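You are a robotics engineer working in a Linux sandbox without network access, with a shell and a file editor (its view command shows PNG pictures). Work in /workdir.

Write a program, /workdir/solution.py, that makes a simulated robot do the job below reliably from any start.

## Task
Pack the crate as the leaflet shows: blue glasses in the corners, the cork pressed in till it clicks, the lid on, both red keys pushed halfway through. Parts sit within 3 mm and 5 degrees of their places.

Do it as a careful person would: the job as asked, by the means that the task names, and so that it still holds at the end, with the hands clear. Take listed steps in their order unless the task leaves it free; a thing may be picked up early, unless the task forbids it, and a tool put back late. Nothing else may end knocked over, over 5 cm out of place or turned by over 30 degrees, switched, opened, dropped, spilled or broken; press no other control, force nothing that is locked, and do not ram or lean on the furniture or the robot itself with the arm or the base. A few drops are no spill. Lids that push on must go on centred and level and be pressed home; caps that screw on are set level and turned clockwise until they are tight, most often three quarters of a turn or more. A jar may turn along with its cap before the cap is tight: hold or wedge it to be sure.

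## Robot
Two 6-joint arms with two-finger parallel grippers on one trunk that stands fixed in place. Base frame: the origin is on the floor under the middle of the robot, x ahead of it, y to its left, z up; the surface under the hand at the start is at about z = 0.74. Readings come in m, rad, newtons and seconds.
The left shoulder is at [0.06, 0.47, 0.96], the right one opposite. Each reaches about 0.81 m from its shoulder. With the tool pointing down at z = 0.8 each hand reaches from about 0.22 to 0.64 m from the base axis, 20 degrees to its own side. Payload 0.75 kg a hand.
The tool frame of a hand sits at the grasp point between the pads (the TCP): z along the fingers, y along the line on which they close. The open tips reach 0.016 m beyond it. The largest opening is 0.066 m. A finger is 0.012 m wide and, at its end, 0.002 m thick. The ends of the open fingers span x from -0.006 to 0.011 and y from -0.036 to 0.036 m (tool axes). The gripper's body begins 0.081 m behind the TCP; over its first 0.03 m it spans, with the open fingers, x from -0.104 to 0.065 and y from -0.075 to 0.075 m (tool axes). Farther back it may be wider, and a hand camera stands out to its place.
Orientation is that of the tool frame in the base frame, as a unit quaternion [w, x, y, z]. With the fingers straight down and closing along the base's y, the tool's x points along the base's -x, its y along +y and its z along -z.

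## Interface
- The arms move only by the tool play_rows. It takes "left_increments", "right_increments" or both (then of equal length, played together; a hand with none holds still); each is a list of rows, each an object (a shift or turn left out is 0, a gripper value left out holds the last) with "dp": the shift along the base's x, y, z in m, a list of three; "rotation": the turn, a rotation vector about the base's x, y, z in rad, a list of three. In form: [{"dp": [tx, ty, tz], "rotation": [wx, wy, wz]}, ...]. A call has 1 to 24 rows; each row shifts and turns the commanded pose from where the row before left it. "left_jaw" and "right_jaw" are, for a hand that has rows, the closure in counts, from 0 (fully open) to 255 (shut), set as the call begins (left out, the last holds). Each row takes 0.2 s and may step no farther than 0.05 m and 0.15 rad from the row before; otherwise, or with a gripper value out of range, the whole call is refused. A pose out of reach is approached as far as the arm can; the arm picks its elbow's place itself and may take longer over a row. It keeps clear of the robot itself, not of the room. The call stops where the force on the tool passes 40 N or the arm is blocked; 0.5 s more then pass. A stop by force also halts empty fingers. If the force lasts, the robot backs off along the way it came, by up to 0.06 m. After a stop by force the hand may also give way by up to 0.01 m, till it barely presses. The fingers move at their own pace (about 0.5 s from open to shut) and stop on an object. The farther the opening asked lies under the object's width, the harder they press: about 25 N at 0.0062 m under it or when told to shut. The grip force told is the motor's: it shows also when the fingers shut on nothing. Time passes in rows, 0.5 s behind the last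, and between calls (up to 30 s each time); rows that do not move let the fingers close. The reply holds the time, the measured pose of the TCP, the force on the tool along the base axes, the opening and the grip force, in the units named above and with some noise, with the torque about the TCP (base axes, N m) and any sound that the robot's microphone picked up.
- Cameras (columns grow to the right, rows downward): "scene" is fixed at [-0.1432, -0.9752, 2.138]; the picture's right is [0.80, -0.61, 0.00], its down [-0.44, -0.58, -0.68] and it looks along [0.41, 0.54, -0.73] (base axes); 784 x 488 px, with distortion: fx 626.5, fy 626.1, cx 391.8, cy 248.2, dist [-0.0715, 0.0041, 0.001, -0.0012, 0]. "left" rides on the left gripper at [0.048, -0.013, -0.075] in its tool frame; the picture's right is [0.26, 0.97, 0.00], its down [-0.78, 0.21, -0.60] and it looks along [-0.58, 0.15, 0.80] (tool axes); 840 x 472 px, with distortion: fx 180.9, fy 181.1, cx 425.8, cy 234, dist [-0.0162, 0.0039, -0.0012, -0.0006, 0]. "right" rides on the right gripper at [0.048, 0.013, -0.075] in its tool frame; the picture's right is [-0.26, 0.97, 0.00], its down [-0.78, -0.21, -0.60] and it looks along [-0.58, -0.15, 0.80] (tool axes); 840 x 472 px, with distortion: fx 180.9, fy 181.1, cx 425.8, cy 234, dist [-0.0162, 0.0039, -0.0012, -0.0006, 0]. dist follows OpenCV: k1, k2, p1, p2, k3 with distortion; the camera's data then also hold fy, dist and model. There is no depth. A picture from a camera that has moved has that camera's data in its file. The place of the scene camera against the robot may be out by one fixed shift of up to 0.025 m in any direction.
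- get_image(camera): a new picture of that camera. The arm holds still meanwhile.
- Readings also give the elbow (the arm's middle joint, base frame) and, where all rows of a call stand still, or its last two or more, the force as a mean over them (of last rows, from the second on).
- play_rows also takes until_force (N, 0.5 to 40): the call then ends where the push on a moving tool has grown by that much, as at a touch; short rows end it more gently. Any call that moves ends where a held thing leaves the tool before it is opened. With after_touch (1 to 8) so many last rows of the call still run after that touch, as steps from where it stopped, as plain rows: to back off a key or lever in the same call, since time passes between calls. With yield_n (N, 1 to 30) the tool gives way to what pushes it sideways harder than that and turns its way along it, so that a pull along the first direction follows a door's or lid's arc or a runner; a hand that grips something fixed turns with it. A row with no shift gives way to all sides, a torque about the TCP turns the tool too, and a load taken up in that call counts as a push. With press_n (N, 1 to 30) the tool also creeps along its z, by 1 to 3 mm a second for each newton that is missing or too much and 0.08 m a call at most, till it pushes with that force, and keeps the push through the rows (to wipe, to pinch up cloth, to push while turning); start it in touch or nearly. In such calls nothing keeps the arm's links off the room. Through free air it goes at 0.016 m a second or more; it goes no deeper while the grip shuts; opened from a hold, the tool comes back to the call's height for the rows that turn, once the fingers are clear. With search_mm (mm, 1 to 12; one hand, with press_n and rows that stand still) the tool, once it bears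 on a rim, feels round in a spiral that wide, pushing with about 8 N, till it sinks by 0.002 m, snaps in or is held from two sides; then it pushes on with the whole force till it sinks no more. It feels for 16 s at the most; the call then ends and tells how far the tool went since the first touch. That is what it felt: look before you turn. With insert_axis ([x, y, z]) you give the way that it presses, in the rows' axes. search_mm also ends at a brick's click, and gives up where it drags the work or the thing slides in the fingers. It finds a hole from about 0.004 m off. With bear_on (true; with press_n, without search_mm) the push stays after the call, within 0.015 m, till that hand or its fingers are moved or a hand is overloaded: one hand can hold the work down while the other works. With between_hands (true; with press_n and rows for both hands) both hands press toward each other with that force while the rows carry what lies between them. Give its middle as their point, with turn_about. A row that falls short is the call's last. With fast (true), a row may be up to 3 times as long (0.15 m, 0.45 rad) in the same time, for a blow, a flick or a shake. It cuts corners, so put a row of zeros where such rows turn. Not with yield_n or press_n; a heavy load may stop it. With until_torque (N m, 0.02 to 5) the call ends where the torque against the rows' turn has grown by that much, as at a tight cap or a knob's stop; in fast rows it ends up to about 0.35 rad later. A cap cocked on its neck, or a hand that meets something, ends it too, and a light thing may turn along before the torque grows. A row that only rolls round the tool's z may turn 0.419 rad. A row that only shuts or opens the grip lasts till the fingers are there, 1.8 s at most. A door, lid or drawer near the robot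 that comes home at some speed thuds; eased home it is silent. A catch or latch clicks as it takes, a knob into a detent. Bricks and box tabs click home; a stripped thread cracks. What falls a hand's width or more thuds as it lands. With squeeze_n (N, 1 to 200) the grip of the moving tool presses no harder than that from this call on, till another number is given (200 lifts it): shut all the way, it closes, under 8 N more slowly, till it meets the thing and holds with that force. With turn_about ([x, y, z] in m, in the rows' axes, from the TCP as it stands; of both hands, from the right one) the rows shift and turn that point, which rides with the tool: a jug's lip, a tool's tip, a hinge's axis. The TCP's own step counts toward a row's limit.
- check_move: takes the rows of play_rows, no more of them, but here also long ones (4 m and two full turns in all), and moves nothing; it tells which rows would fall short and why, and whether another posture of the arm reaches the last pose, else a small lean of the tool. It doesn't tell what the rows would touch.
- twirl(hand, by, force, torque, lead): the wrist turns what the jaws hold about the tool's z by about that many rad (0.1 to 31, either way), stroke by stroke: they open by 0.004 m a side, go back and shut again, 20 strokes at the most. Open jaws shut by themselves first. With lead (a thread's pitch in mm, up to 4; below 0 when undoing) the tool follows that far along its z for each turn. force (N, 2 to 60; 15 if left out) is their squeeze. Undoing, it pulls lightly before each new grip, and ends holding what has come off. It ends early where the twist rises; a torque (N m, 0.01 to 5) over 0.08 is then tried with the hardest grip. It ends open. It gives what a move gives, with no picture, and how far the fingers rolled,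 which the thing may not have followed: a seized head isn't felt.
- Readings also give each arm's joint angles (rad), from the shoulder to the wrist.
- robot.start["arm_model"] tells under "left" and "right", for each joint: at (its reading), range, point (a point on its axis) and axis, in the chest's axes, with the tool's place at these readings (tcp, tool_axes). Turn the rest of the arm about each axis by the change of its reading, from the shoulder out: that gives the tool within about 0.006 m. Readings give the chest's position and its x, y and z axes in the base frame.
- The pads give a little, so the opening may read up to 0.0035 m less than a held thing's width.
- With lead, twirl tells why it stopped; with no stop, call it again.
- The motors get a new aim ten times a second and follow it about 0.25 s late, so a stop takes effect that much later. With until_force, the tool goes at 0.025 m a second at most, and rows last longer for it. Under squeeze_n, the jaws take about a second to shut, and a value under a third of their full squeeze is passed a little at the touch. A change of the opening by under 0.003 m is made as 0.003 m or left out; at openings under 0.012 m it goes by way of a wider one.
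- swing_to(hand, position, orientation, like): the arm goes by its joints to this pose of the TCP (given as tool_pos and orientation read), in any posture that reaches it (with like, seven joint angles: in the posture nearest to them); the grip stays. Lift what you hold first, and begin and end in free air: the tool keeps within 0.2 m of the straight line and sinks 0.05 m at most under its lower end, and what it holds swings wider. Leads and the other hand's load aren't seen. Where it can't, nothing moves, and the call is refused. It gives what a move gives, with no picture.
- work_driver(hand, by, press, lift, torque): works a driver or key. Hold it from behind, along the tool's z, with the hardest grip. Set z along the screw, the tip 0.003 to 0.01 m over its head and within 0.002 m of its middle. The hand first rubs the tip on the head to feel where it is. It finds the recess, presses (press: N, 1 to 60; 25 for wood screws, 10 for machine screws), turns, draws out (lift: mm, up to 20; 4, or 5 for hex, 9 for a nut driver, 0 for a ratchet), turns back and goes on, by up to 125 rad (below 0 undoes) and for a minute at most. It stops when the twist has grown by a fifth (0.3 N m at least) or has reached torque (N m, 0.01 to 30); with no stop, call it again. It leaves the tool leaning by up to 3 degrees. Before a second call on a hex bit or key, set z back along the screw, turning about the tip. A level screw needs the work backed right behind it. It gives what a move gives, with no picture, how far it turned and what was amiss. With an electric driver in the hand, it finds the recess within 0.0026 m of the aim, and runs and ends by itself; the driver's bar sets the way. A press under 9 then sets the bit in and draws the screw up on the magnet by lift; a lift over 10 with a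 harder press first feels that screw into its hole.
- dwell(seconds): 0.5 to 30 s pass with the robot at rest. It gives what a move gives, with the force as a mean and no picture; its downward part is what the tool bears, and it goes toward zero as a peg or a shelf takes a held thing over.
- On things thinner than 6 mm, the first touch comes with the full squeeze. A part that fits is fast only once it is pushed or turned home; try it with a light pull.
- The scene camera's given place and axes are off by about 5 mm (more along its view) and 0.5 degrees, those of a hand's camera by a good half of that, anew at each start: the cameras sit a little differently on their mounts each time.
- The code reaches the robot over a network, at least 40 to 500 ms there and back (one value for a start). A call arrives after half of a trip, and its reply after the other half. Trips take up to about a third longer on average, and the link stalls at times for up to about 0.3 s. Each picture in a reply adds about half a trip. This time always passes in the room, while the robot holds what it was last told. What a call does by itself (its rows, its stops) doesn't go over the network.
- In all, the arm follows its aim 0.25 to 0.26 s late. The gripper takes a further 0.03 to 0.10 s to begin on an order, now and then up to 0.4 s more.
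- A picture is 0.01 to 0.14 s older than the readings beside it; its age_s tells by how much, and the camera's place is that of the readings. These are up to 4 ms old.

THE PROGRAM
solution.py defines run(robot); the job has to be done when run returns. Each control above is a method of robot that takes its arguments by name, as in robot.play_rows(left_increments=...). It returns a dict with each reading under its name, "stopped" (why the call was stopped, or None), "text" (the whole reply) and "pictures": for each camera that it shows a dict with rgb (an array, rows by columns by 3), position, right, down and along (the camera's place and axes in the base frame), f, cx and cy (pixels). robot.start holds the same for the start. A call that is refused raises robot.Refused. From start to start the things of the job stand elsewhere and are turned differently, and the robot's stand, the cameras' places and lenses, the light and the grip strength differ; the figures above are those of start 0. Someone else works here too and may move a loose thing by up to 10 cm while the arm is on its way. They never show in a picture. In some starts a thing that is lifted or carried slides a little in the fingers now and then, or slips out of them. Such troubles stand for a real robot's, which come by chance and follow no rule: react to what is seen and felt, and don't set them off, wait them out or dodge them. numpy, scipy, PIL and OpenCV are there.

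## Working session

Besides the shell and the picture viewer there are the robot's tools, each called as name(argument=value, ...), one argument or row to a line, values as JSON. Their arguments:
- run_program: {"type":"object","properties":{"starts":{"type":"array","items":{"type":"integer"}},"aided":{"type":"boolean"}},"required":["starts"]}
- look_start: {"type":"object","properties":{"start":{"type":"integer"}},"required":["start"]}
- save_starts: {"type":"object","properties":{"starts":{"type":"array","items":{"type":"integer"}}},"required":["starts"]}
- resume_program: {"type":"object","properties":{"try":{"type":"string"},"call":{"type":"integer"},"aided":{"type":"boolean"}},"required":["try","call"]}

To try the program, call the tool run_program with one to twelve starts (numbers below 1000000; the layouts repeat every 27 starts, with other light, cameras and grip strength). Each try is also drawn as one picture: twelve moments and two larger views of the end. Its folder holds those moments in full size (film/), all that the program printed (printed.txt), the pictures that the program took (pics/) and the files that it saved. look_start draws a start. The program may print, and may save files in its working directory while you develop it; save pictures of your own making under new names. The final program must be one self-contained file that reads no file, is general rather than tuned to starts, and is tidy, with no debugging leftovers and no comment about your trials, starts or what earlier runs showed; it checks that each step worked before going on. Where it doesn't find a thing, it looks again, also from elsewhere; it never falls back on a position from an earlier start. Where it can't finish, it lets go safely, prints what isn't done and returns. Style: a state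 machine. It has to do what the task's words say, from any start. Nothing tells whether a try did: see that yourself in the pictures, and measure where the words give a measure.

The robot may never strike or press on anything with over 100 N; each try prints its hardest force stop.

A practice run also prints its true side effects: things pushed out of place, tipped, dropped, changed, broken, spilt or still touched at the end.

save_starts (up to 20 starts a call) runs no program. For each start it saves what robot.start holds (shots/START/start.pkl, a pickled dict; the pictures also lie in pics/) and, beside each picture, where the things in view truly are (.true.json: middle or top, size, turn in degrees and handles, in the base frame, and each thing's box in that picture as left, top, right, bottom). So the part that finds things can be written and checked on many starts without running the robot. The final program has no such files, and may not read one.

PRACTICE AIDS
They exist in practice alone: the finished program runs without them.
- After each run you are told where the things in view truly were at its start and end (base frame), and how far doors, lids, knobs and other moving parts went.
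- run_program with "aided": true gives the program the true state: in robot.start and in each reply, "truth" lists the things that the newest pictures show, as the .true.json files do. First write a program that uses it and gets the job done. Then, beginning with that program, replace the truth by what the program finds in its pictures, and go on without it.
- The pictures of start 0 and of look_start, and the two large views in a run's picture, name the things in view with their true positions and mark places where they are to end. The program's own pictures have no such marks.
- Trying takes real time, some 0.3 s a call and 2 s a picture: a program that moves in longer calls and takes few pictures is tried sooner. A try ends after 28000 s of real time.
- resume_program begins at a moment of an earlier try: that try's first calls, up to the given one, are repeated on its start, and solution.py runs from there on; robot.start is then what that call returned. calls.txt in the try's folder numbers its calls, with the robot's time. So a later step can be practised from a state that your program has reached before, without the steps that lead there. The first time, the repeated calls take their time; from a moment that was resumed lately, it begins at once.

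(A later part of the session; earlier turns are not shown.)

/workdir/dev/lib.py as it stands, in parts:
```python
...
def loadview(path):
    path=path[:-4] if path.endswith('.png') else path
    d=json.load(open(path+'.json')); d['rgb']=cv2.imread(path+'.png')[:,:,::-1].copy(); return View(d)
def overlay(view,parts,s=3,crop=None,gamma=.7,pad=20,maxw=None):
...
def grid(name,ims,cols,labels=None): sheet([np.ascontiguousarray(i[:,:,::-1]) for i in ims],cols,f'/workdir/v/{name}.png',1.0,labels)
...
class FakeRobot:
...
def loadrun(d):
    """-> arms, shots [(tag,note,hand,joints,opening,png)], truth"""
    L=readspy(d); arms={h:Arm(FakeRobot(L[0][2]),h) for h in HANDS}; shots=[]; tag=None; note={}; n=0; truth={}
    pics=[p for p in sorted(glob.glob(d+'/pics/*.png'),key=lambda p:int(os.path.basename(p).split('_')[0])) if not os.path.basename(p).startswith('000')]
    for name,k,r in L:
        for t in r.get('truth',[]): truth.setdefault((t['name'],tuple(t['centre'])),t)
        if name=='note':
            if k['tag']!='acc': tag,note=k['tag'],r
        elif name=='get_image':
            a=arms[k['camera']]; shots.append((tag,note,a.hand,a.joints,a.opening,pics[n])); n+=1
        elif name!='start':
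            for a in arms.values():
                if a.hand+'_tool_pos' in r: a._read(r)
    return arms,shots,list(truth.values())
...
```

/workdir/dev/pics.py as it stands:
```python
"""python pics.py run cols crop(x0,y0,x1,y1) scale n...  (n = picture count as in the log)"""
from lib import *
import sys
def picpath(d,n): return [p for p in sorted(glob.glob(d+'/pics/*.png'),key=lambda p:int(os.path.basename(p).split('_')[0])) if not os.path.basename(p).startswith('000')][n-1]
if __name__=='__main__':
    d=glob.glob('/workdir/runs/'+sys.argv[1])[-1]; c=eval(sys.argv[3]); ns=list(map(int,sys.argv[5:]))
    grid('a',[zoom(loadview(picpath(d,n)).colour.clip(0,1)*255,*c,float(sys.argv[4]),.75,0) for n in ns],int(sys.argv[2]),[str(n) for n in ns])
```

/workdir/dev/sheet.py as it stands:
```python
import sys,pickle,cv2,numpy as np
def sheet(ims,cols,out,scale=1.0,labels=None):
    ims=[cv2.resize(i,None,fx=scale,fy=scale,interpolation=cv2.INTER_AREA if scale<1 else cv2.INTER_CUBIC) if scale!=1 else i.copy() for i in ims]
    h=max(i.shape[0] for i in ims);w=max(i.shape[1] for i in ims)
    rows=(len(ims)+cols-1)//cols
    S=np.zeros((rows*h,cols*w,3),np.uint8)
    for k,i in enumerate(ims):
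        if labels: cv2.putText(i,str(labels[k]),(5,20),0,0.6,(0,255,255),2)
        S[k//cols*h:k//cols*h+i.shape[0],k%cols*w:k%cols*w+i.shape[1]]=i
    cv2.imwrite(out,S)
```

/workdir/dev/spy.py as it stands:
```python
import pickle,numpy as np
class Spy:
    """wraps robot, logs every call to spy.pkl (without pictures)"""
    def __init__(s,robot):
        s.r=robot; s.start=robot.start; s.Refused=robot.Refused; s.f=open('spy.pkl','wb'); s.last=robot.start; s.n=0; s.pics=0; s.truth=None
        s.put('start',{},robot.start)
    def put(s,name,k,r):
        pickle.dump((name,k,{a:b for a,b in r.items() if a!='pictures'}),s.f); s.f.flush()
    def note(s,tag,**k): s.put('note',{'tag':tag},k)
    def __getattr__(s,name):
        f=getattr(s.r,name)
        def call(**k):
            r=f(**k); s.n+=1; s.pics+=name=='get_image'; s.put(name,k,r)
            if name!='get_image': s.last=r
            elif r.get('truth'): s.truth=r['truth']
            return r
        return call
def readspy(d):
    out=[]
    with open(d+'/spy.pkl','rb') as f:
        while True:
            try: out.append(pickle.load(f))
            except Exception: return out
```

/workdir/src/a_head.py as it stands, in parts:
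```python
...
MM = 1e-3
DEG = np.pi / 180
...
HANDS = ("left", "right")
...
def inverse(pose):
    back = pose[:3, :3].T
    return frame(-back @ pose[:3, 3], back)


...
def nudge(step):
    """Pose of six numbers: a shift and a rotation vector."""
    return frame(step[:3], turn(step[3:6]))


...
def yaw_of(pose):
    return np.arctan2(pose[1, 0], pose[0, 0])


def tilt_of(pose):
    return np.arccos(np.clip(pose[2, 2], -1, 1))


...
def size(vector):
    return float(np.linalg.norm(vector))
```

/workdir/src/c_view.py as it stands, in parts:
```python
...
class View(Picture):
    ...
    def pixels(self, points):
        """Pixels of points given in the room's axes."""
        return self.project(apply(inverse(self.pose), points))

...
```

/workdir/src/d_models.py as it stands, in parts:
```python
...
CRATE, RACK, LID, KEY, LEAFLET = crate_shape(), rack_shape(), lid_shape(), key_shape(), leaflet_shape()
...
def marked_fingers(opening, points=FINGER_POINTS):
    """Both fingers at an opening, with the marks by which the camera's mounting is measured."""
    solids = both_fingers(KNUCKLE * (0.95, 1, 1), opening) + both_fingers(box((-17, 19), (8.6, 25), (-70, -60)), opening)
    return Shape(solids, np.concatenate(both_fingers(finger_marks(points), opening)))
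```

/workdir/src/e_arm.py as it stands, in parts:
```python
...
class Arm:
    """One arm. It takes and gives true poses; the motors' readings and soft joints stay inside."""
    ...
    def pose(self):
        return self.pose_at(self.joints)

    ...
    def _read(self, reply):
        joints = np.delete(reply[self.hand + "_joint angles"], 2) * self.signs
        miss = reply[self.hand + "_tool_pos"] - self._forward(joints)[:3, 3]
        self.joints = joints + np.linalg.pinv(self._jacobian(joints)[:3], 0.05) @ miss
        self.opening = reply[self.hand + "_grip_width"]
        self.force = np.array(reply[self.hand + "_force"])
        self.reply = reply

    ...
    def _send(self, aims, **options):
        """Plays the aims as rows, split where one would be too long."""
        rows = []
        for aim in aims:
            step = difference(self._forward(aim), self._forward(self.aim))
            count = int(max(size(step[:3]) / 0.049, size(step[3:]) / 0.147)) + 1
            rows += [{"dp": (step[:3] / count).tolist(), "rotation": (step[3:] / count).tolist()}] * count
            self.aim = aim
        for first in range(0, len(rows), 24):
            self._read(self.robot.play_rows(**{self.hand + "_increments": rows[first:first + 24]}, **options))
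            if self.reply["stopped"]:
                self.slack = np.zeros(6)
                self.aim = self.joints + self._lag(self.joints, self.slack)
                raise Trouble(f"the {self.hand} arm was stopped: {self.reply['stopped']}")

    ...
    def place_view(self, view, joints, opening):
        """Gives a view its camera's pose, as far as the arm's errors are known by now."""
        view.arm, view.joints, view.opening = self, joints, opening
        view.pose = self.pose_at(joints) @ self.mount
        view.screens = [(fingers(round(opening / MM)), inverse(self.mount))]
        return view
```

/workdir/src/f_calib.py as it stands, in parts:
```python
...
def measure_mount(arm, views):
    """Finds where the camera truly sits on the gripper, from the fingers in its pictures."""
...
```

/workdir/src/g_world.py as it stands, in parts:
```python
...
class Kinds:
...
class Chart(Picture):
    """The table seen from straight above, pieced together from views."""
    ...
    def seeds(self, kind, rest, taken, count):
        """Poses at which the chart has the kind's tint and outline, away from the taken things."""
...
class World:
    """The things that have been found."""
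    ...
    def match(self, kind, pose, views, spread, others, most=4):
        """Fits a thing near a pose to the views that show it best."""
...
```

run_program(
  starts=[0,5,2,4],
  aided=true,
)

```text
start 0: the program ran to its end; ended at 207 s after 104 calls; force stops 0; side effects: cordial divider is still touched; picture: runs/013_start0/film.png
truly, at the start (base frame, m): plywood crate middle [0.461, 0.06, 0.798], turned -91.0 degrees; crate lid middle [0.728, -0.242, 0.757], turned -106.0 degrees; card divider middle [0.526, 0.318, 0.769], turned -92.0 degrees; card divider middle [0.56, 0.317, 0.769], turned -92.0 degrees; card divider middle [0.594, 0.316, 0.769], turned -92.0 degrees; card divider middle [0.628, 0.315, 0.769], turned -92.0 degrees; green flask middle [0.445, 0.394, 0.777], turned 161.0 degrees; red lid key middle [0.481, 0.268, 0.756], turned -78.0 degrees; red lid key middle [0.609, 0.089, 0.748], turned 15.0 degrees; blue cordial glass middle [0.548, -0.149, 0.779], turned 80.0 degrees; blue cordial glass middle [0.536, -0.214, 0.779], turned 80.0 degrees; blue cordial glass middle [0.524, -0.279, 0.779], turned 80.0 degrees; blue cordial glass middle [0.512, -0.344, 0.779], turned 80.0 degrees; orange cordial glass middle [0.483, -0.137, 0.779], turned 80.0 degrees; orange cordial glass middle [0.471, -0.202, 0.779], turned 80.0 degrees; orange cordial glass middle [0.459, -0.267, 0.779], turned 80.0 degrees
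truly, at the end (base frame, m): plywood crate middle [0.368, 0.019, 0.798], turned -90.0 degrees; crate lid middle [0.728, -0.242, 0.757], turned -106.0 degrees; card divider middle [0.35, -0.012, 0.838], turned -92.0 degrees; card divider middle [0.56, 0.317, 0.769], turned -92.0 degrees; card divider middle [0.594, 0.316, 0.769], turned -92.0 degrees; card divider middle [0.628, 0.315, 0.769], turned -92.0 degrees; green flask middle [0.445, 0.394, 0.777], turned 161.0 degrees; red lid key middle [0.48, 0.268, 0.756], turned -78.0 degrees; red lid key middle [0.609, 0.089, 0.748], turned 15.0 degrees; blue cordial glass middle [0.548, -0.149, 0.779], turned 80.0 degrees; blue cordial glass middle [0.536, -0.214, 0.779], turned 80.0 degrees; blue cordial glass middle [0.524, -0.279, 0.779], turned 80.0 degrees; blue cordial glass middle [0.512, -0.344, 0.779], turned 80.0 degrees; orange cordial glass middle [0.483, -0.137, 0.779], turned 80.0 degrees; orange cordial glass middle [0.471, -0.202, 0.779], turned 80.0 degrees; orange cordial glass middle [0.459, -0.267, 0.779], turned 80.0 degrees

start 5: the program ran to its end; ended at 913 s after 495 calls; force stops 0; side effects: none; picture: runs/013_start5/film.png
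truly, at the start (base frame, m): plywood crate middle [0.491, 0.024, 0.798], turned -87.0 degrees; crate lid middle [0.702, -0.256, 0.757], turned -89.0 degrees; card divider middle [0.528, 0.31, 0.769], turned -90.0 degrees; card divider middle [0.562, 0.31, 0.769], turned -90.0 degrees; card divider middle [0.596, 0.31, 0.769], turned -90.0 degrees; card divider middle [0.63, 0.31, 0.769], turned -90.0 degrees; green flask middle [0.449, 0.356, 0.777], turned 20.0 degrees; red lid key middle [0.372, 0.189, 0.748], turned 104.0 degrees; red lid key middle [0.63, 0.138, 0.748], turned 77.0 degrees; blue cordial glass middle [0.53, -0.153, 0.779], turned 94.0 degrees; blue cordial glass middle [0.535, -0.219, 0.779], turned 94.0 degrees; blue cordial glass middle [0.54, -0.285, 0.779], turned 94.0 degrees; blue cordial glass middle [0.545, -0.351, 0.779], turned 94.0 degrees; orange cordial glass middle [0.465, -0.158, 0.779], turned 94.0 degrees; orange cordial glass middle [0.469, -0.224, 0.779], turned 94.0 degrees; orange cordial glass middle [0.474, -0.29, 0.779], turned 94.0 degrees
truly, at the end (base frame, m): plywood crate middle [0.303, -0.003, 0.798], turned -90.0 degrees; crate lid middle [0.303, -0.004, 0.839], turned -90.0 degrees; card divider middle [0.331, -0.003, 0.769], turned -89.0 degrees; card divider middle [0.302, 0.024, 0.769], turned 0.0 degrees; red lid key middle [0.372, 0.189, 0.748], turned 104.0 degrees; red lid key middle [0.63, 0.138, 0.748], turned 77.0 degrees; blue cordial glass middle [0.357, 0.052, 0.783], turned 48.0 degrees; orange cordial glass middle [0.304, 0.054, 0.783], turned -161.0 degrees; divider stand middle [0.538, 0.31, 0.751], turned -90.0 degrees; crate leaflet middle [0.795, 0.177, 0.873], turned -95.0 degrees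; glass tray middle [0.505, -0.255, 0.746], turned -86.0 degrees; teal t-shirt middle [0.503, 0.589, 0.772], its own corners (two of the hem, then the upper outer ends) [[0.424, 0.585, 0.741], [0.496, 0.593, 0.741], [0.552, 0.491, 0.741], [0.448, 0.666, 0.741]], the middle of its top edge [0.587, 0.566, 0.745], 20% lying open

start 2: the program ran to its end; ended at 107 s after 46 calls; force stops 0; side effects: none; picture: runs/013_start2/film.png
truly, at the start (base frame, m): plywood crate middle [0.484, 0.027, 0.798], turned -95.0 degrees; crate lid middle [0.699, -0.234, 0.757], turned -95.0 degrees; card divider middle [0.527, 0.301, 0.769], turned -97.0 degrees; card divider middle [0.561, 0.297, 0.769], turned -97.0 degrees; card divider middle [0.594, 0.292, 0.769], turned -97.0 degrees; card divider middle [0.628, 0.288, 0.769], turned -97.0 degrees; green flask middle [0.461, 0.414, 0.777], turned 101.0 degrees; red lid key middle [0.291, 0.195, 0.748], turned -38.0 degrees; red lid key middle [0.481, 0.241, 0.756], turned -97.0 degrees; blue cordial glass middle [0.537, -0.142, 0.779], turned 89.0 degrees; blue cordial glass middle [0.535, -0.208, 0.779], turned 89.0 degrees; blue cordial glass middle [0.534, -0.274, 0.779], turned 89.0 degrees; blue cordial glass middle [0.532, -0.34, 0.779], turned 89.0 degrees; orange cordial glass middle [0.471, -0.141, 0.779], turned 89.0 degrees; orange cordial glass middle [0.469, -0.207, 0.779], turned 89.0 degrees; orange cordial glass middle [0.468, -0.273, 0.779], turned 89.0 degrees
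truly, at the end (base frame, m): plywood crate middle [0.484, 0.021, 0.798], turned -95.0 degrees; crate lid middle [0.699, -0.234, 0.757], turned -95.0 degrees; card divider middle [0.527, 0.301, 0.769], turned -97.0 degrees; card divider middle [0.561, 0.297, 0.769], turned -97.0 degrees; card divider middle [0.594, 0.292, 0.769], turned -97.0 degrees; card divider middle [0.628, 0.288, 0.769], turned -97.0 degrees; green flask middle [0.461, 0.414, 0.777], turned 101.0 degrees; red lid key middle [0.291, 0.195, 0.748], turned -38.0 degrees; red lid key middle [0.481, 0.241, 0.756], turned -97.0 degrees; blue cordial glass middle [0.537, -0.142, 0.779], turned 89.0 degrees; blue cordial glass middle [0.535, -0.208, 0.779], turned 89.0 degrees; blue cordial glass middle [0.534, -0.274, 0.779], turned 89.0 degrees; blue cordial glass middle [0.532, -0.34, 0.779], turned 89.0 degrees; orange cordial glass middle [0.471, -0.141, 0.779], turned 89.0 degrees; orange cordial glass middle [0.469, -0.207, 0.779], turned 89.0 degrees; orange cordial glass middle [0.468, -0.273, 0.779], turned 89.0 degrees

start 4: the program ran to its end; ended at 591 s after 335 calls; force stops 0; side effects: none; picture: runs/013_start4/film.png
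truly, at the start (base frame, m): plywood crate middle [0.462, 0.039, 0.798], turned -87.0 degrees; crate lid middle [0.719, -0.206, 0.757], turned -96.0 degrees; card divider middle [0.527, 0.291, 0.769], turned -98.0 degrees; card divider middle [0.56, 0.286, 0.769], turned -98.0 degrees; card divider middle [0.594, 0.282, 0.769], turned -98.0 degrees; card divider middle [0.628, 0.277, 0.769], turned -98.0 degrees; green flask middle [0.376, 0.331, 0.769], turned -84.0 degrees; red lid key middle [0.435, 0.207, 0.756], turned 83.0 degrees; red lid key middle [0.304, 0.217, 0.748], turned 145.0 degrees; blue cordial glass middle [0.543, -0.122, 0.779], turned 89.0 degrees; blue cordial glass middle [0.542, -0.188, 0.779], turned 89.0 degrees; blue cordial glass middle [0.54, -0.254, 0.779], turned 89.0 degrees; blue cordial glass middle [0.539, -0.32, 0.779], turned 89.0 degrees; orange cordial glass middle [0.477, -0.121, 0.779], turned 89.0 degrees; orange cordial glass middle [0.476, -0.187, 0.779], turned 89.0 degrees; orange cordial glass middle [0.474, -0.253, 0.779], turned 89.0 degrees
truly, at the end (base frame, m): plywood crate middle [0.305, 0.001, 0.798], turned -89.0 degrees; crate lid middle [0.719, -0.206, 0.757], turned -96.0 degrees; card divider middle [0.332, 0.001, 0.769], turned -89.0 degrees; card divider middle [0.277, 0.001, 0.769], turned -89.0 degrees; card divider middle [0.305, -0.027, 0.769], turned 1.0 degrees; card divider middle [0.304, 0.029, 0.769], turned 0.0 degrees; green flask middle [0.308, -0.001, 0.777], turned 171.0 degrees; red lid key middle [0.395, 0.223, 0.756], turned 82.0 degrees; red lid key middle [0.304, 0.217, 0.748], turned 145.0 degrees; blue cordial glass middle [0.543, -0.122, 0.779], turned 89.0 degrees; blue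 cordial glass middle [0.524, -0.213, 0.779], turned 88.0 degrees; blue cordial glass middle [0.252, 0.059, 0.783], turned 118.0 degrees; blue cordial glass middle [0.361, 0.054, 0.783], turned 59.0 degrees; orange cordial glass middle [0.477, -0.121, 0.779], turned 89.0 degrees; orange cordial glass middle [0.476, -0.187, 0.779], turned 89.0 degrees; orange cordial glass middle [0.474, -0.253, 0.779], turned 89.0 degrees
```

```bash
cd /workdir; cat runs/013_start5/log.txt | grep -v "sight\|found\|compare\|track\|watcher\|probe\|brink" | cut -c1-330 | tail -n +27 | sed 's/  */ /g'
```

```text
 205 65 406 shut [-0.5 -0.6 1.0] [-0.0 -0.1 0.3] opening 23.4
 220 69 434 seated [1.4 0.3 1.4 -0.3 0.1 0.3] [-2.5 3.9 5.5] 23.4 
 224 71 438 check [1.6 0.0 0.6 -0.1 -0.5 -0.0]
 224 71 438 TRUE green flask [1.0 0.0 37.0] yaw -69.0 tilt 0 crate [5.4 0.6 0.4]
 224 71 438 take cork left 2.4 [363.9 351.2 750.3] lean 19 stretch 0.36
 236 73 465 shut [-0.2 0.7 -0.0] [-0.1 -0.4 -0.0] opening 23.900000000000002
 250 77 494 seated [1.1 -1.5 2.8 -0.4 -0.4 -0.2] [-2.4 4.2 4.2] 23.900000000000002 : [0.282, -0.3141, 1.1001] left joints allow a turn about the tool's z of: [4.712, -1.396] chest position: [-0.0001, 0.0, 0.96] chest axes: [[1.0, 0.0, 0.0001], [0.0, 1.0, 0.0], [-0.0001, 0.0, 1.0]]
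 252 77 498 pressed 12 [0.5 -0.7 0.7 -0.2 -0.1 -0.2] [-3.5, 2.55, 15.2] ['stopped', 'text', 'time', 'left_tool_pos', 'left_orientation', 'left_force', 'left_mean force', 'left_wrist_torque', 'left_grip_width', 'left_finger_force', 'left_joint angles', 'left_elbow', 'right_tool_pos', 'right_orientation', 'right_force', 'right
 254 77 502 pressed 20 [1.4 -1.1 0.5 -0.3 -0.2 -0.2] [-0.58, -2.19, 23.63] ['stopped', 'text', 'time', 'left_tool_pos', 'left_orientation', 'left_force', 'left_mean force', 'left_wrist_torque', 'left_grip_width', 'left_finger_force', 'left_joint angles', 'left_elbow', 'right_tool_pos', 'right_orientation', 'right_force', 'ri
 256 77 507 pressed 28 [1.5 -0.5 -1.2 -0.4 -0.0 0.0] [0.91, -5.59, 27.06] ['stopped', 'text', 'time', 'left_tool_pos', 'left_orientation', 'left_force', 'left_mean force', 'left_wrist_torque', 'left_grip_width', 'left_finger_force', 'left_joint angles', 'left_elbow', 'right_tool_pos', 'right_orientation', 'right_force', 'rig
 260 79 511 check [1.2 -1.2 1.4 0.2 0.6 0.0]
 260 79 511 TRUE green flask [3.0 -1.0 37.0] yaw -71.0 tilt 0 crate [5.1 1.0 0.3]
 260 79 511 take blue glass right 0.4 [550.7 -350.7 778.8] lean 21 stretch 0.494
 271 81 533 shut [-0.1 0.7 0.4] [-0.2 -0.3 -0.0] opening 39.300000000000004
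 283 83 556 seated [-0.2 -0.3 2.5 0.1 -0.4 0.1] [-0.1 -1.7 11.2] 39.0 
 286 84 560 check [-1.9 -1.9 1.4 -0.4 -0.1 -0.0]
 286 84 560 TRUE blue cordial glass [54.0 55.0 43.0] yaw -42.0 tilt 0 crate [4.7 0.4 0.5]
 286 84 560 take blue glass right 0.0 [546.4 -285.3 778.3] lean 10 stretch 0.495
 297 86 578 shut [-1.0 -0.4 0.5] [0.9 0.3 -0.0] opening 40.599999999999994
 307 88 598 seated [-0.4 -2.2 1.4 -0.2 -0.1 -0.0] [-0.2 -2.0 5.2] 40.599999999999994 
 310 89 601 check [-0.6 -3.1 2.3 -0.4 0.1 0.1]
 310 89 601 TRUE blue cordial glass [-54.0 53.0 43.0] yaw 4.0 tilt 0 crate [5.0 0.8 0.5]
 310 89 601 take blue glass right 0.0 [541.2 -218.8 777.7] lean 10 stretch 0.515
 321 91 619 shut [-0.9 -0.4 0.4] [0.4 -0.2 0.1] opening 39.800000000000004
 331 93 637 seated [-0.3 -0.1 1.1 -0.2 0.1 0.1] [0.2 -1.1 15.2] 39.800000000000004 
 334 94 641 check [-1.2 -0.9 1.5 -0.2 0.3 -0.1]
 334 94 641 TRUE blue cordial glass [56.0 -55.0 43.0] yaw 4.0 tilt 0 crate [4.7 0.7 0.4]
 334 94 641 take blue glass right 0.0 [535.5 -153.3 777.4] lean 9 stretch 0.55
 345 96 658 shut [-0.4 0.7 -1.7] [-0.5 0.3 0.2] opening 40.300000000000004
 357 98 679 seated [0.3 -3.2 1.8 -0.3 -0.1 -0.2] [-1.6 -5.2 11.0] 40.300000000000004 
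 360 99 683 check [-1.0 -3.7 2.3 -0.3 0.4 -0.0]
 360 99 683 TRUE blue cordial glass [-53.0 -60.0 43.0] yaw 5.0 tilt 0 crate [5.0 0.2 0.5]
 360 99 683 take orange glass right 1.9 [483.3 -354.8 779.1] lean 20 stretch 0.426
 370 101 700 shut [0.2 1.0 -0.2] [-0.1 0.0 0.2] opening 40.300000000000004
 380 103 720 seated [0.0 1.7 1.4 0.2 0.0 0.1] [-0.2 -1.0 5.6] 40.300000000000004 
 383 104 724 check [-0.8 1.0 1.9 -0.3 0.6 0.2]
 383 104 724 TRUE card divider [0.0 27.0 29.0] yaw -90.0 tilt 180 crate [4.8 -0.8 0.4]
 383 104 724 take orange glass right 0.2 [479.4 -288.7 779.5] lean 10 stretch 0.45
 394 106 742 shut [0.5 -1.1 0.3] [-0.4 -0.7 0.5] opening 39.300000000000004
 404 108 761 seated [0.9 -0.9 1.1 0.1 -0.1 -0.1] [-0.1 -0.7 11.0] 39.0 
 407 109 765 check [0.3 -3.1 2.3 -0.5 0.0 -0.1]
 407 109 765 TRUE orange cordial glass [55.0 -1.0 43.0] yaw 33.0 tilt 0 crate [4.1 -1.0 0.4]
 407 109 765 take orange glass right 0.0 [474.0 -222.4 780.3] lean 1 stretch 0.496
 417 111 782 shut [0.3 0.5 1.2] [-0.0 0.2 0.3] opening 40.599999999999994
 428 113 802 seated [-1.3 1.4 2.0 0.4 -0.1 -0.0] [-1.0 -0.5 15.1] 40.599999999999994 
 431 114 806 check [-2.9 -0.9 2.1 -0.1 0.3 0.1]
 431 114 806 TRUE orange cordial glass [-57.0 -1.0 43.0] yaw 34.0 tilt 0 crate [4.6 -0.3 0.5]
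 431 114 806 take orange glass right 5.8 [469.4 -157.4 779.7] lean 30 stretch 0.488
 442 116 825 shut [-0.4 0.7 -0.2] [0.2 0.7 0.0] opening 40.599999999999994
 453 118 847 seated [-1.6 2.5 0.8 0.4 -0.2 0.4] [0.5 -0.4 4.2] 40.599999999999994 
 456 119 851 check [-3.4 -0.5 1.5 -0.3 0.3 -0.1]
 456 119 851 TRUE orange cordial glass [-2.0 -53.0 43.0] yaw -55.0 tilt 0 crate [3.7 0.2 0.4]
 456 119 851 take lid right 2.1 [707.5 -255.9 755.9] lean 32 stretch 0.583
 466 121 868 shut [-0.3 -0.9 -0.5] [0.6 -0.1 -0.2] opening 19.5
 491 127 908 seated [-0.2 -0.3 0.8 -0.3 -0.5 0.2] [0.8 1.5 8.6] 19.5 
 495 129 912 check [0.4 -0.4 0.6 -0.0 -0.1 0.0]
 495 129 912 TRUE crate lid [0.0 -1.0 99.0] yaw 0.0 tilt 0 crate [4.9 0.1 0.1]
 495 129 912 Traceback (most recent call last):
 File "solution.py", line 1739, in run
 try: job.run(state and getattr(job,state))
 ~~~~~~~^^^^^^^^^^^^^^^^^^^^^^^^^^^^^^
 File "solution.py", line 1360, in run
 state = state()
 File "solution.py", line 1728, in g
 _save(self,name,'ck/%d_%s.pkl'%(robot.n,name)); r=f(self)
 ~^^^^^^
 File "solution.py", line 1558, in choose
 self.plan = self.planner.plan(thing, grasps_of(thing), goals, entry)
 ~~~~~~~~~^^^^^^^
 File "solution.py", line 1076, in grasps_of
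 return grasps_at([(0, -15, 0)], (90, -90), range(-20, 50, 10), 12, 30) * upright
 ~~~~~~~~~~~~~~~~~~~~~~~~~~~~~~~~~~~~~~~~~~~~~~~~~~~~~~~~~~~~~~~~^~~~~~~~~
TypeError: can't multiply sequence by non-int of type 'numpy.bool'

 495 129 912 END cpu 45.237347177
```

```bash
cd /workdir && for s in 0 2; do echo == $s; cat runs/013_start$s/log.txt | grep -v "sight\|found" | cut -c1-200 | tail -n 32| sed 's/  */ /g'; done; echo == 4; tail -n 8 runs/013_start4/log.txt | cut -c1-200; grep "take\|TRUE" runs/013_start4/log.txt | sed 's/  */ /g'
```

```text
== 0
 10 4 18 crate left [66.1 40.7 80.3 35.2 47.1 36.0]
 27 12 55 crate right [79.9 61.4 28.6 26.5 50.2 42.8]
 36 16 82 leaflet 0.72 [0.7 0.2 0.7]
 36 16 82 take crate left 0.0 [455.1 69.4 797.8] lean 0 stretch 0.512
 39 17 99 track crate 0.76 0.89 422 [0.1 -0.0 0.8] [-0.1 -0.1 -0.0]
 41 18 101 track crate 0.76 0.91 811 [-0.2 -0.1 -0.0] [-0.1 -0.0 -0.0]
 46 18 109 shut [0.0 0.3 0.7] [-0.1 -0.4 0.0] opening 8.6
 52 19 122 track crate 0.8 0.88 404 [1.3 0.4 1.3] [-0.1 -0.2 0.4]
 61 23 140 take divider with its slots up left 0.0 [515.7 329.2 769.0] lean 0 stretch 0.479
 65 24 151 track rack 0.78 0.73 627 [1.0 0.4 -2.3] [0.0 -0.1 -0.1]
 67 25 153 track rack 0.77 0.64 1349 [-0.4 0.1 -0.1] [-0.1 -0.0 -0.1]
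 72 25 161 shut [-0.2 0.8 0.4] [-0.1 -0.7 -0.2] opening 2.0
 77 25 177 watcher [455.5 -116.2 888.2] [-0.4 0.5 -0.8]
 79 27 177 compare 79/93 21/310 82/72 32/308 [-0.6 -0.4 -1.9 -0.2 0.2 -0.0] [-1.7 1.8 4.4 1.8 1.0 -1.0] [-1.1 0.5 0.1 -0.2 0.1 0.2]
 82 29 180 compare 64/89 19/290 44/68 30/234 [0.1 0.5 4.2 0.0 -4.3 -0.7] [4.5 2.2 -1.4 -0.1 -1.2 1.0] [2.9 -1.4 -0.2 0.5 -0.1 -0.3]
 89 29 190 brink 7 [0.3 0.1 0.9 -3.0 2.5 0.3]
 90 29 191 probe [1.3 -1.2 3.7 -3.1 2.4 -0.1] [0.3 1.4 4.7]
 92 31 191 compare 63/87 20/287 49/74 29/232 [-1.0 0.4 2.4 0.0 -7.7 -1.5] [-2.2 -3.1 -0.4 -0.4 -0.0 0.5] [-0.0 -1.9 -1.1 -0.0 -0.2 -0.1]
 92 31 191 probed [4.4 -2.6 1.4 -10.5 1.0 1.0]
 96 33 196 compare 58/97 24/322 43/72 27/259 [-0.2 0.0 -0.2 -0.0 -4.2 0.2] [3.1 -3.7 -0.4 -0.0 -0.2 -0.3] [-0.3 1.2 -0.7 -0.3 -0.1 0.0]
 100 33 203 brink 4 [-0.4 -0.2 -1.0 -4.3 -0.1 -0.1]
 101 33 204 probe [-0.5 0.7 -0.9 -4.0 -0.0 -0.3] [0.6 -0.3 4.9]
 103 35 204 compare 54/89 22/335 40/72 29/262 [0.4 0.1 1.2 0.3 -5.2 -0.8] [2.0 -2.3 -1.4 0.1 -1.1 -0.2] [-1.0 -0.8 -0.6 -0.1 0.2 -0.2]
 103 35 204 probed [-2.9 0.8 -0.9 -9.3 0.9 0.5]
 104 35 207 trouble: the left arm cannot go straight there
 104 35 207 END cpu 20.447596447
== 2
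 10 4 17 crate left [38.2 56.1 52.3 38.4 31.2 29.4]
 27 12 54 crate right [55.2 51.7 29.9 25.4 42.8 45.6]
 36 16 80 leaflet 0.76 [0.7 0.2 0.7]
 36 16 80 take crate left 0.0 [487.1 24.5 797.8] lean 10 stretch 0.535
 39 17 96 track crate 0.8 0.99 276 [0.0 0.1 0.0] [-0.0 0.1 -0.0]
 41 18 98 track crate 0.66 0.97 525 [-0.6 -1.1 0.4] [0.2 0.1 0.3]
 45 18 104 shut [-0.3 0.2 0.8] [0.2 -0.1 -0.0] opening 17.7
 46 18 107 trouble: the fingers missed the crate
 46 18 107 END cpu 16.100637777
== 4
 329  92  582   compare 72/167 76/718 [0.4 2.9 2.0 -0.1 0.3 0.1] [-0.0 0.1 -0.9 -0.1 0.1 -0.0] [0.0 0.0 0.0 0.0 0.0 0.0]
 329  92  582   check [0.3 2.8 2.9 0.0 0.1 0.1]
 329  92  582   TRUE blue cordial glass [-52.0 58.9 43.0] yaw 27.0 tilt 0 crate [6.3 -1.6 -0.9]
 329  92  582 take blue glass right 0.0 [547.2 -191.3 778.2] lean 10 stretch 0.542
 333  93  589   track blue glass 0.73 0.65 124 [-1.3 -0.1 2.9] [0.2 0.3 -0.0]
 335  94  591   track blue glass 0.37 0.36 292 [-0.2 0.2 0.8] [0.1 0.0 -0.0]
 335  94  591 trouble: the blue glass is not where it was
 335  94  591 END cpu 36.234026861
 37 16 78 take crate left 0.0 [468.7 37.6 797.8] lean 0 stretch 0.553
 62 23 133 take divider with its slots up left 0.1 [534.7 289.3 769.0] lean 0 stretch 0.513
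 93 33 182 TRUE card divider [28.0 -0.5 29.0] yaw 0.0 tilt 0 crate [6.1 -0.6 -0.7]
 93 33 182 take divider with its slots up left 0.0 [568.7 284.9 769.7] lean 0 stretch 0.545
 127 43 236 TRUE card divider [-27.0 0.0 29.0] yaw 0.0 tilt 0 crate [6.1 -0.6 0.2]
 127 43 236 take divider with its slots down left 6.3 [602.6 279.9 769.9] lean 30 stretch 0.565
 162 53 293 TRUE card divider [0.0 -28.0 29.0] yaw -89.0 tilt 180 crate [5.0 -0.6 0.4]
 162 53 293 take rack left 0.0 [546.1 288.4 752.4] lean 0 stretch 0.511
 181 56 330 take divider with its slots down left 6.1 [596.7 288.0 769.0] lean 30 stretch 0.561
 212 66 378 TRUE card divider [27.0 0.0 29.0] yaw 0.0 tilt 0 crate [5.6 -0.9 0.5]
 212 66 378 take flask left 0.1 [384.1 330.3 770.1] lean 1 stretch 0.368
 243 74 432 TRUE green flask [2.0 -0.0 37.0] yaw 80.0 tilt 0 crate [6.3 -0.8 -0.7]
 243 74 432 take cork left 3.8 [323.9 452.9 748.9] lean 23 stretch 0.333
 281 82 504 TRUE green flask [3.0 -2.1 37.0] yaw 80.0 tilt 0 crate [5.3 -0.6 -0.6]
 281 82 504 take blue glass right 0.4 [544.7 -323.5 779.1] lean 19 stretch 0.479
 305 87 544 TRUE blue cordial glass [56.9 52.0 43.0] yaw -32.0 tilt 0 crate [6.0 -0.6 -0.8]
 305 87 544 take blue glass right 0.0 [546.2 -256.2 778.4] lean 9 stretch 0.508
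 329 92 582 TRUE blue cordial glass [-52.0 58.9 43.0] yaw 27.0 tilt 0 crate [6.3 -1.6 -0.9]
 329 92 582 take blue glass right 0.0 [547.2 -191.3 778.2] lean 10 stretch 0.542
```

```bash
cd /workdir/dev && python - <<'E'
from spy import readspy
L=readspy('/workdir/runs/013_start5')
import re
base=None
for n,(name,k,r) in enumerate(L):
    t=r.get('text','')
    lines=[l for l in t.split('\n') if not re.match(r'(left|right|chest|time)',l)]
    if lines and name=='play_rows' and any(l.strip() for l in lines): print(n,name,lines, r.get('stopped'))
print(L[251][2]['text']); print(list(L[251][2]))
print(L[4][2]['text'][:600])
E
grep sight /workdir/runs/013_start2/log.txt
```

```text
251 play_rows ['heard: snap'] None
time: 496.4
left_tool_pos: [0.3063, 0.0031, 0.8234]
left_orientation: [0.165, -0.138, 0.976, 0.026]
left_force: [-2.5, 2.4, 15.3]
left_mean force: [-3.5, 2.55, 15.2]
left_wrist_torque: [-0.09, 0.08, -0.01]
left_grip_width: 0.0239
left_finger_force: 32.9
left_joint angles: [1.21, 0.749, 0.0, 1.258, -0.368, 1.138, 1.648]
left_elbow: [0.1479, 0.2379, 1.1389]
right_tool_pos: [0.4901, -0.0148, 0.8938]
right_orientation: [-0.212, 0.722, -0.592, -0.288]
right_force: [-1.7, -0.7, 0.3]
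right_mean force: [-2.18, -1.38, 0.32]
right_wrist_torque: [-0.01, 0.0, -0.01]
right_grip_width: 0.066
right_finger_force: 0.0
right_joint angles: [0.613, 0.899, 0.0, 0.866, 0.74, 1.183, -1.377]
right_elbow: [0.282, -0.3141, 1.1001]
left joints allow a turn about the tool's z of: [4.712, -1.396]
chest position: [-0.0003, 0.0, 0.96]
chest axes: [[1.0, 0.0, 0.0002], [0.0, 1.0, 0.0], [-0.0002, 0.0, 1.0]]
heard: snap
['stopped', 'text', 'time', 'left_tool_pos', 'left_orientation', 'left_force', 'left_mean force', 'left_wrist_torque', 'left_grip_width', 'left_finger_force', 'left_joint angles', 'left_elbow', 'right_tool_pos', 'right_orientation', 'right_force', 'right_mean force', 'right_wrist_torque', 'right_grip_width', 'right_finger_force', 'right_joint angles', 'right_elbow', "left joints allow a turn about the tool's z of", 'chest position', 'chest axes', 'heard', 'truth']
taken
  12   5   22 sight 0.67 [0.3 2.1 -2.0] [0.5 -0.3 -0.1] 0.0
  18   8   36 sight 0.7 [-3.0 -1.3 1.5] [-0.6 0.6 0.1] 0.9
  31  14   65 sight 0.68 [-6.2 -0.4 -1.3] [-1.7 1.8 0.2] 0.9
  33  15   69 sight 0.7 [-0.7 -0.1 -0.8] [0.0 -0.0 0.0] 1.0
```

View /workdir/runs/013_start5/film.png

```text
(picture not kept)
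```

```bash
cd /workdir/dev && sed -n 60,90p lib.py; cat d3.py | head -40; cat > c1.py <<'E'
from lib import *
import sys
from pics import picpath
def survey_views(d,ns):
    L=readspy(d); arms={h:Arm(FakeRobot(L[0][2],d),h) for h in HANDS}; n=0; out={}
    for name,k,r in L[1:]:
        if name=='get_image':
            n+=1
            if n in ns:
                a=arms[k['camera']]; out[n]=a.place_view(loadview(picpath(d,n)),a.joints,a.opening)
        elif name!='note':
            for h in HANDS:
                if k.get('hand')==h or h+'_increments' in k: arms[h]._read(r)
    return arms,out
if __name__=='__main__':
    d='/workdir/runs/013_start2'
    arms,V=survey_views(d,range(1,5)); own=list(V.values()); arm=arms['left']
    print(measure_mount(arm,own).support); own=[arm.place_view(v,v.joints,v.opening) for v in own]
    ch=Chart(own); w=World(); rough = np.r_[[8 * MM] * 3, 3 * DEG, 3 * DEG, 6 * DEG]; ims=[]
    for seed in ch.seeds(Kinds.crate,np.eye(4),(),6):
        view = min(own, key=lambda view: size(view.pixels(seed[:3, 3]) - view.centre * (1, 0.55)))
        m=w.match(Kinds.crate,seed,[view],rough,())
        print(seed[:3,3],yaw_of(seed)/DEG,m.pose[:3,3],yaw_of(m.pose)/DEG,tilt_of(m.pose)/DEG,m.support,own.index(view))
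        ims.append(overlay(view,[(CRATE,inverse(view.pose)@m.pose)],maxw=500))
    grid('a',[cv2.resize(i,(500,380)) for i in ims[:3]]+[cv2.resize((ch.colour.clip(0,1)*255).astype(np.uint8),(500,380))],2)
E
python c1.py
```

```text
            a=arms[k['camera']]; shots.append((tag,note,a.hand,a.joints,a.opening,pics[n])); n+=1
        elif name!='start':
            for a in arms.values():
                if a.hand+'_tool_pos' in r: a._read(r)
    return arms,shots,list(truth.values())
def shotview(arms,s): return arms[s[2]].place_view(loadview(s[5]),s[3],s[4])
from m5 import *
import sys
for s in map(int,sys.argv[1:]):
    arms,shots,T,off=run8(s); V=[shotview(arms,x) for x in shots[:16]]; t0=time.time(); ch=Chart(V); W=World(); print('==',s,'chart %.1f'%(time.time()-t0))
    for kind,n,name in ((Kinds.crate,1,'plywood crate'),(Kinds.full_rack,1,''),(Kinds.lid,1,'crate lid'),(Kinds.blue,4,'blue cordial glass'),(Kinds.orange,4,'orange cordial glass'),(Kinds.flask,1,'green flask'),(Kinds.key,2,'red lid key'),(Kinds.cork,1,'cork stopper')):
        t0=time.time(); M=W.candidates(kind,ch,V,n+(7 if kind is Kinds.full_rack else 5 if kind is Kinds.crate else 3)); out=[]
        for m in M[:n*len(kind.rests)+2]:
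            c=apply(m.pose,kind.shape.middle); d=min([size((c-off-t['centre'])[:2]) for t in T if t['name']==name]+[.099])
            out.append('%.2f/%.2f(%.0fmm%s)'%(m.support,m.tint,d/MM,' t%.0f'%(tilt_of(m.pose)/DEG) if kind.wobble>.05 else ''))
        print(kind.name,'%.1fs'%(time.time()-t0),len(M),*out)
        for m in M:
            if kind is Kinds.full_rack:
                r=W.add(Kinds.rack,m.pose)
                for k,p in zip([Kinds.slots_up]*2+[Kinds.slots_down]*2,rack_places()): W.add(k,p,r)
                print('   ',difference(m.pose,rackpose(T,off))*1000); break
            if len(W.all(kind))<n and all(size(t.middle-apply(m.pose,kind.shape.middle))>.02 for t in W.all(kind)): W.add(kind,m.pose)
0.3427247169358302
[0.52 0.29 0.74] 169.99999999999997 [0.52 0.31 0.76] 175.036014214855 1.7266412702297402 0.36380841515969575 1
[0.5  0.04 0.74] 90.0 [0.49 0.02 0.74] 86.9402909134648 0.16680488655541298 0.5569394817183531 3
[0.51 0.02 0.74] 0.0 [0.49 0.02 0.74] -3.154555289367336 0.2269011484273544 0.7922855504886663 3
[0.53 0.31 0.74] 90.0 [0.54 0.31 0.75] 84.37329942812697 2.9177668416970963 0.3781650330436446 1
[ 0.71 -0.21  0.74] 0.0 [ 0.7  -0.21  0.73] -3.8760370809593168 7.971007593012617 0.33108696183901803 3
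[ 0.71 -0.2   0.74] 90.0 [ 0.69 -0.2   0.72] 95.65230832124165 2.542299055749928 0.2988509483141351 3
```

View /workdir/v/a.png

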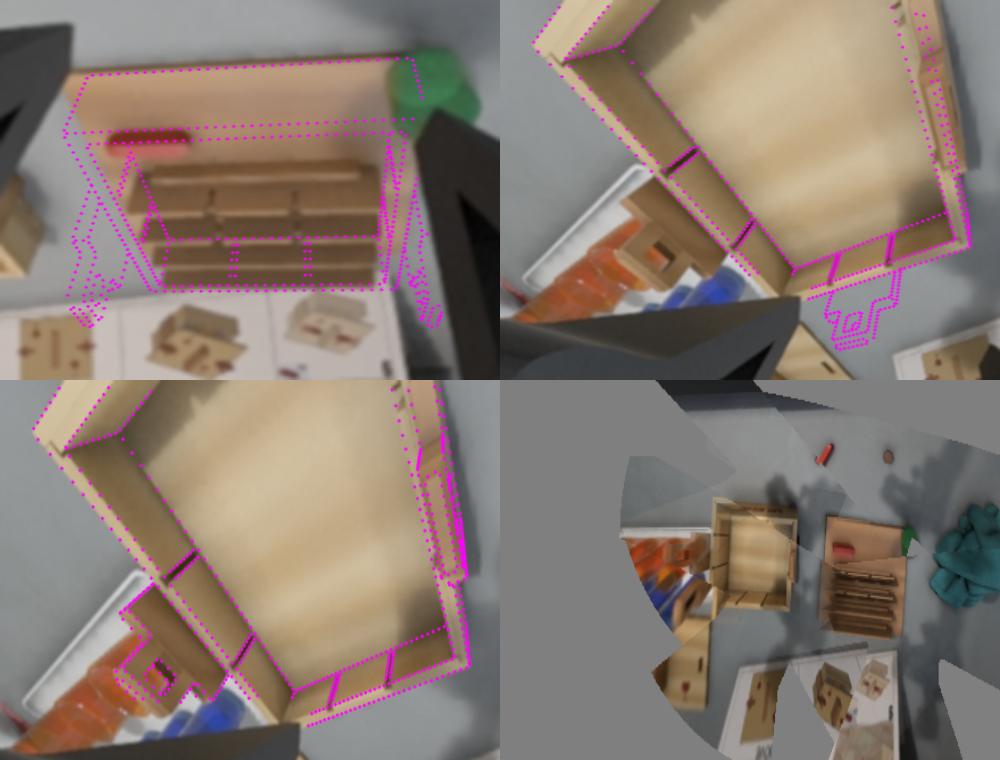

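```bash
cd /workdir/dev && cat > c2.py <<'E'
from c1 import *
ims=[]
for d in sorted(glob.glob('/workdir/runs/013_*')+glob.glob('/workdir/runs/012_*')):
  for hand,ns in(('left',range(1,5)),('right',range(9,13))):
    arms,V=survey_views(d,ns); own=list(V.values()); arm=arms[hand]; m0=arm.mount
    f=measure_mount(arm,own); print(d[-12:],hand,round(f.support,2),f.x[:3]/MM,f.x[3:]/DEG,arm.opening)
    if d.endswith('013_start2'):
        ims.append(overlay(own[0],[(marked_fingers(arm.opening),nudge(f.x)if 0 else inverse(m0)@nudge(f.x))],s=1.5,crop=(0,150,840,472),gamma=.45))
grid('a',ims,1)
E
python c2.py
```

```text
s/012_start0 left 0.38 [ 1.85 11.65 -1.12] [ 0.37 -0.28 -0.22] 0.0227
s/012_start0 right 0.84 [-1.49 -0.01  3.65] [0.18 0.16 0.14] 0.0661
s/012_start5 left 0.41 [ 2.12 10.96 -3.  ] [-0.07 -0.59  0.09] 0.0239
s/012_start5 right 0.85 [-3.66 -0.94  0.66] [ 0.01 -0.26  0.15] 0.066
s/013_start0 left 0.24 [-2.85  1.33  3.75] [-0.43 -0.03 -0.19] 0.002
s/013_start0 right 0.84 [-1.48 -0.01  3.65] [0.18 0.17 0.14] 0.0661
s/013_start2 left 0.34 [ 2.02  9.16 -5.56] [ 0.23 -0.49  0.26] 0.0276
s/013_start2 right 0.83 [ 3.14  0.42 -5.18] [0.05 0.27 0.13] 0.066
s/013_start4 left 0.31 [ 2.07  8.72 -4.21] [ 0.14 -0.36 -0.16] 0.032
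s/013_start4 right 0.5 [-1.03  4.88 -0.55] [-0.1  -0.42  1.51] 0.0554
s/013_start5 left 0.35 [ 1.77  7.09 -2.82] [ 0.45  0.26 -0.4 ] 0.0322
s/013_start5 right 0.31 [3.3  3.16 0.72] [-0.38 -0.3  -0.01] 0.0244
```

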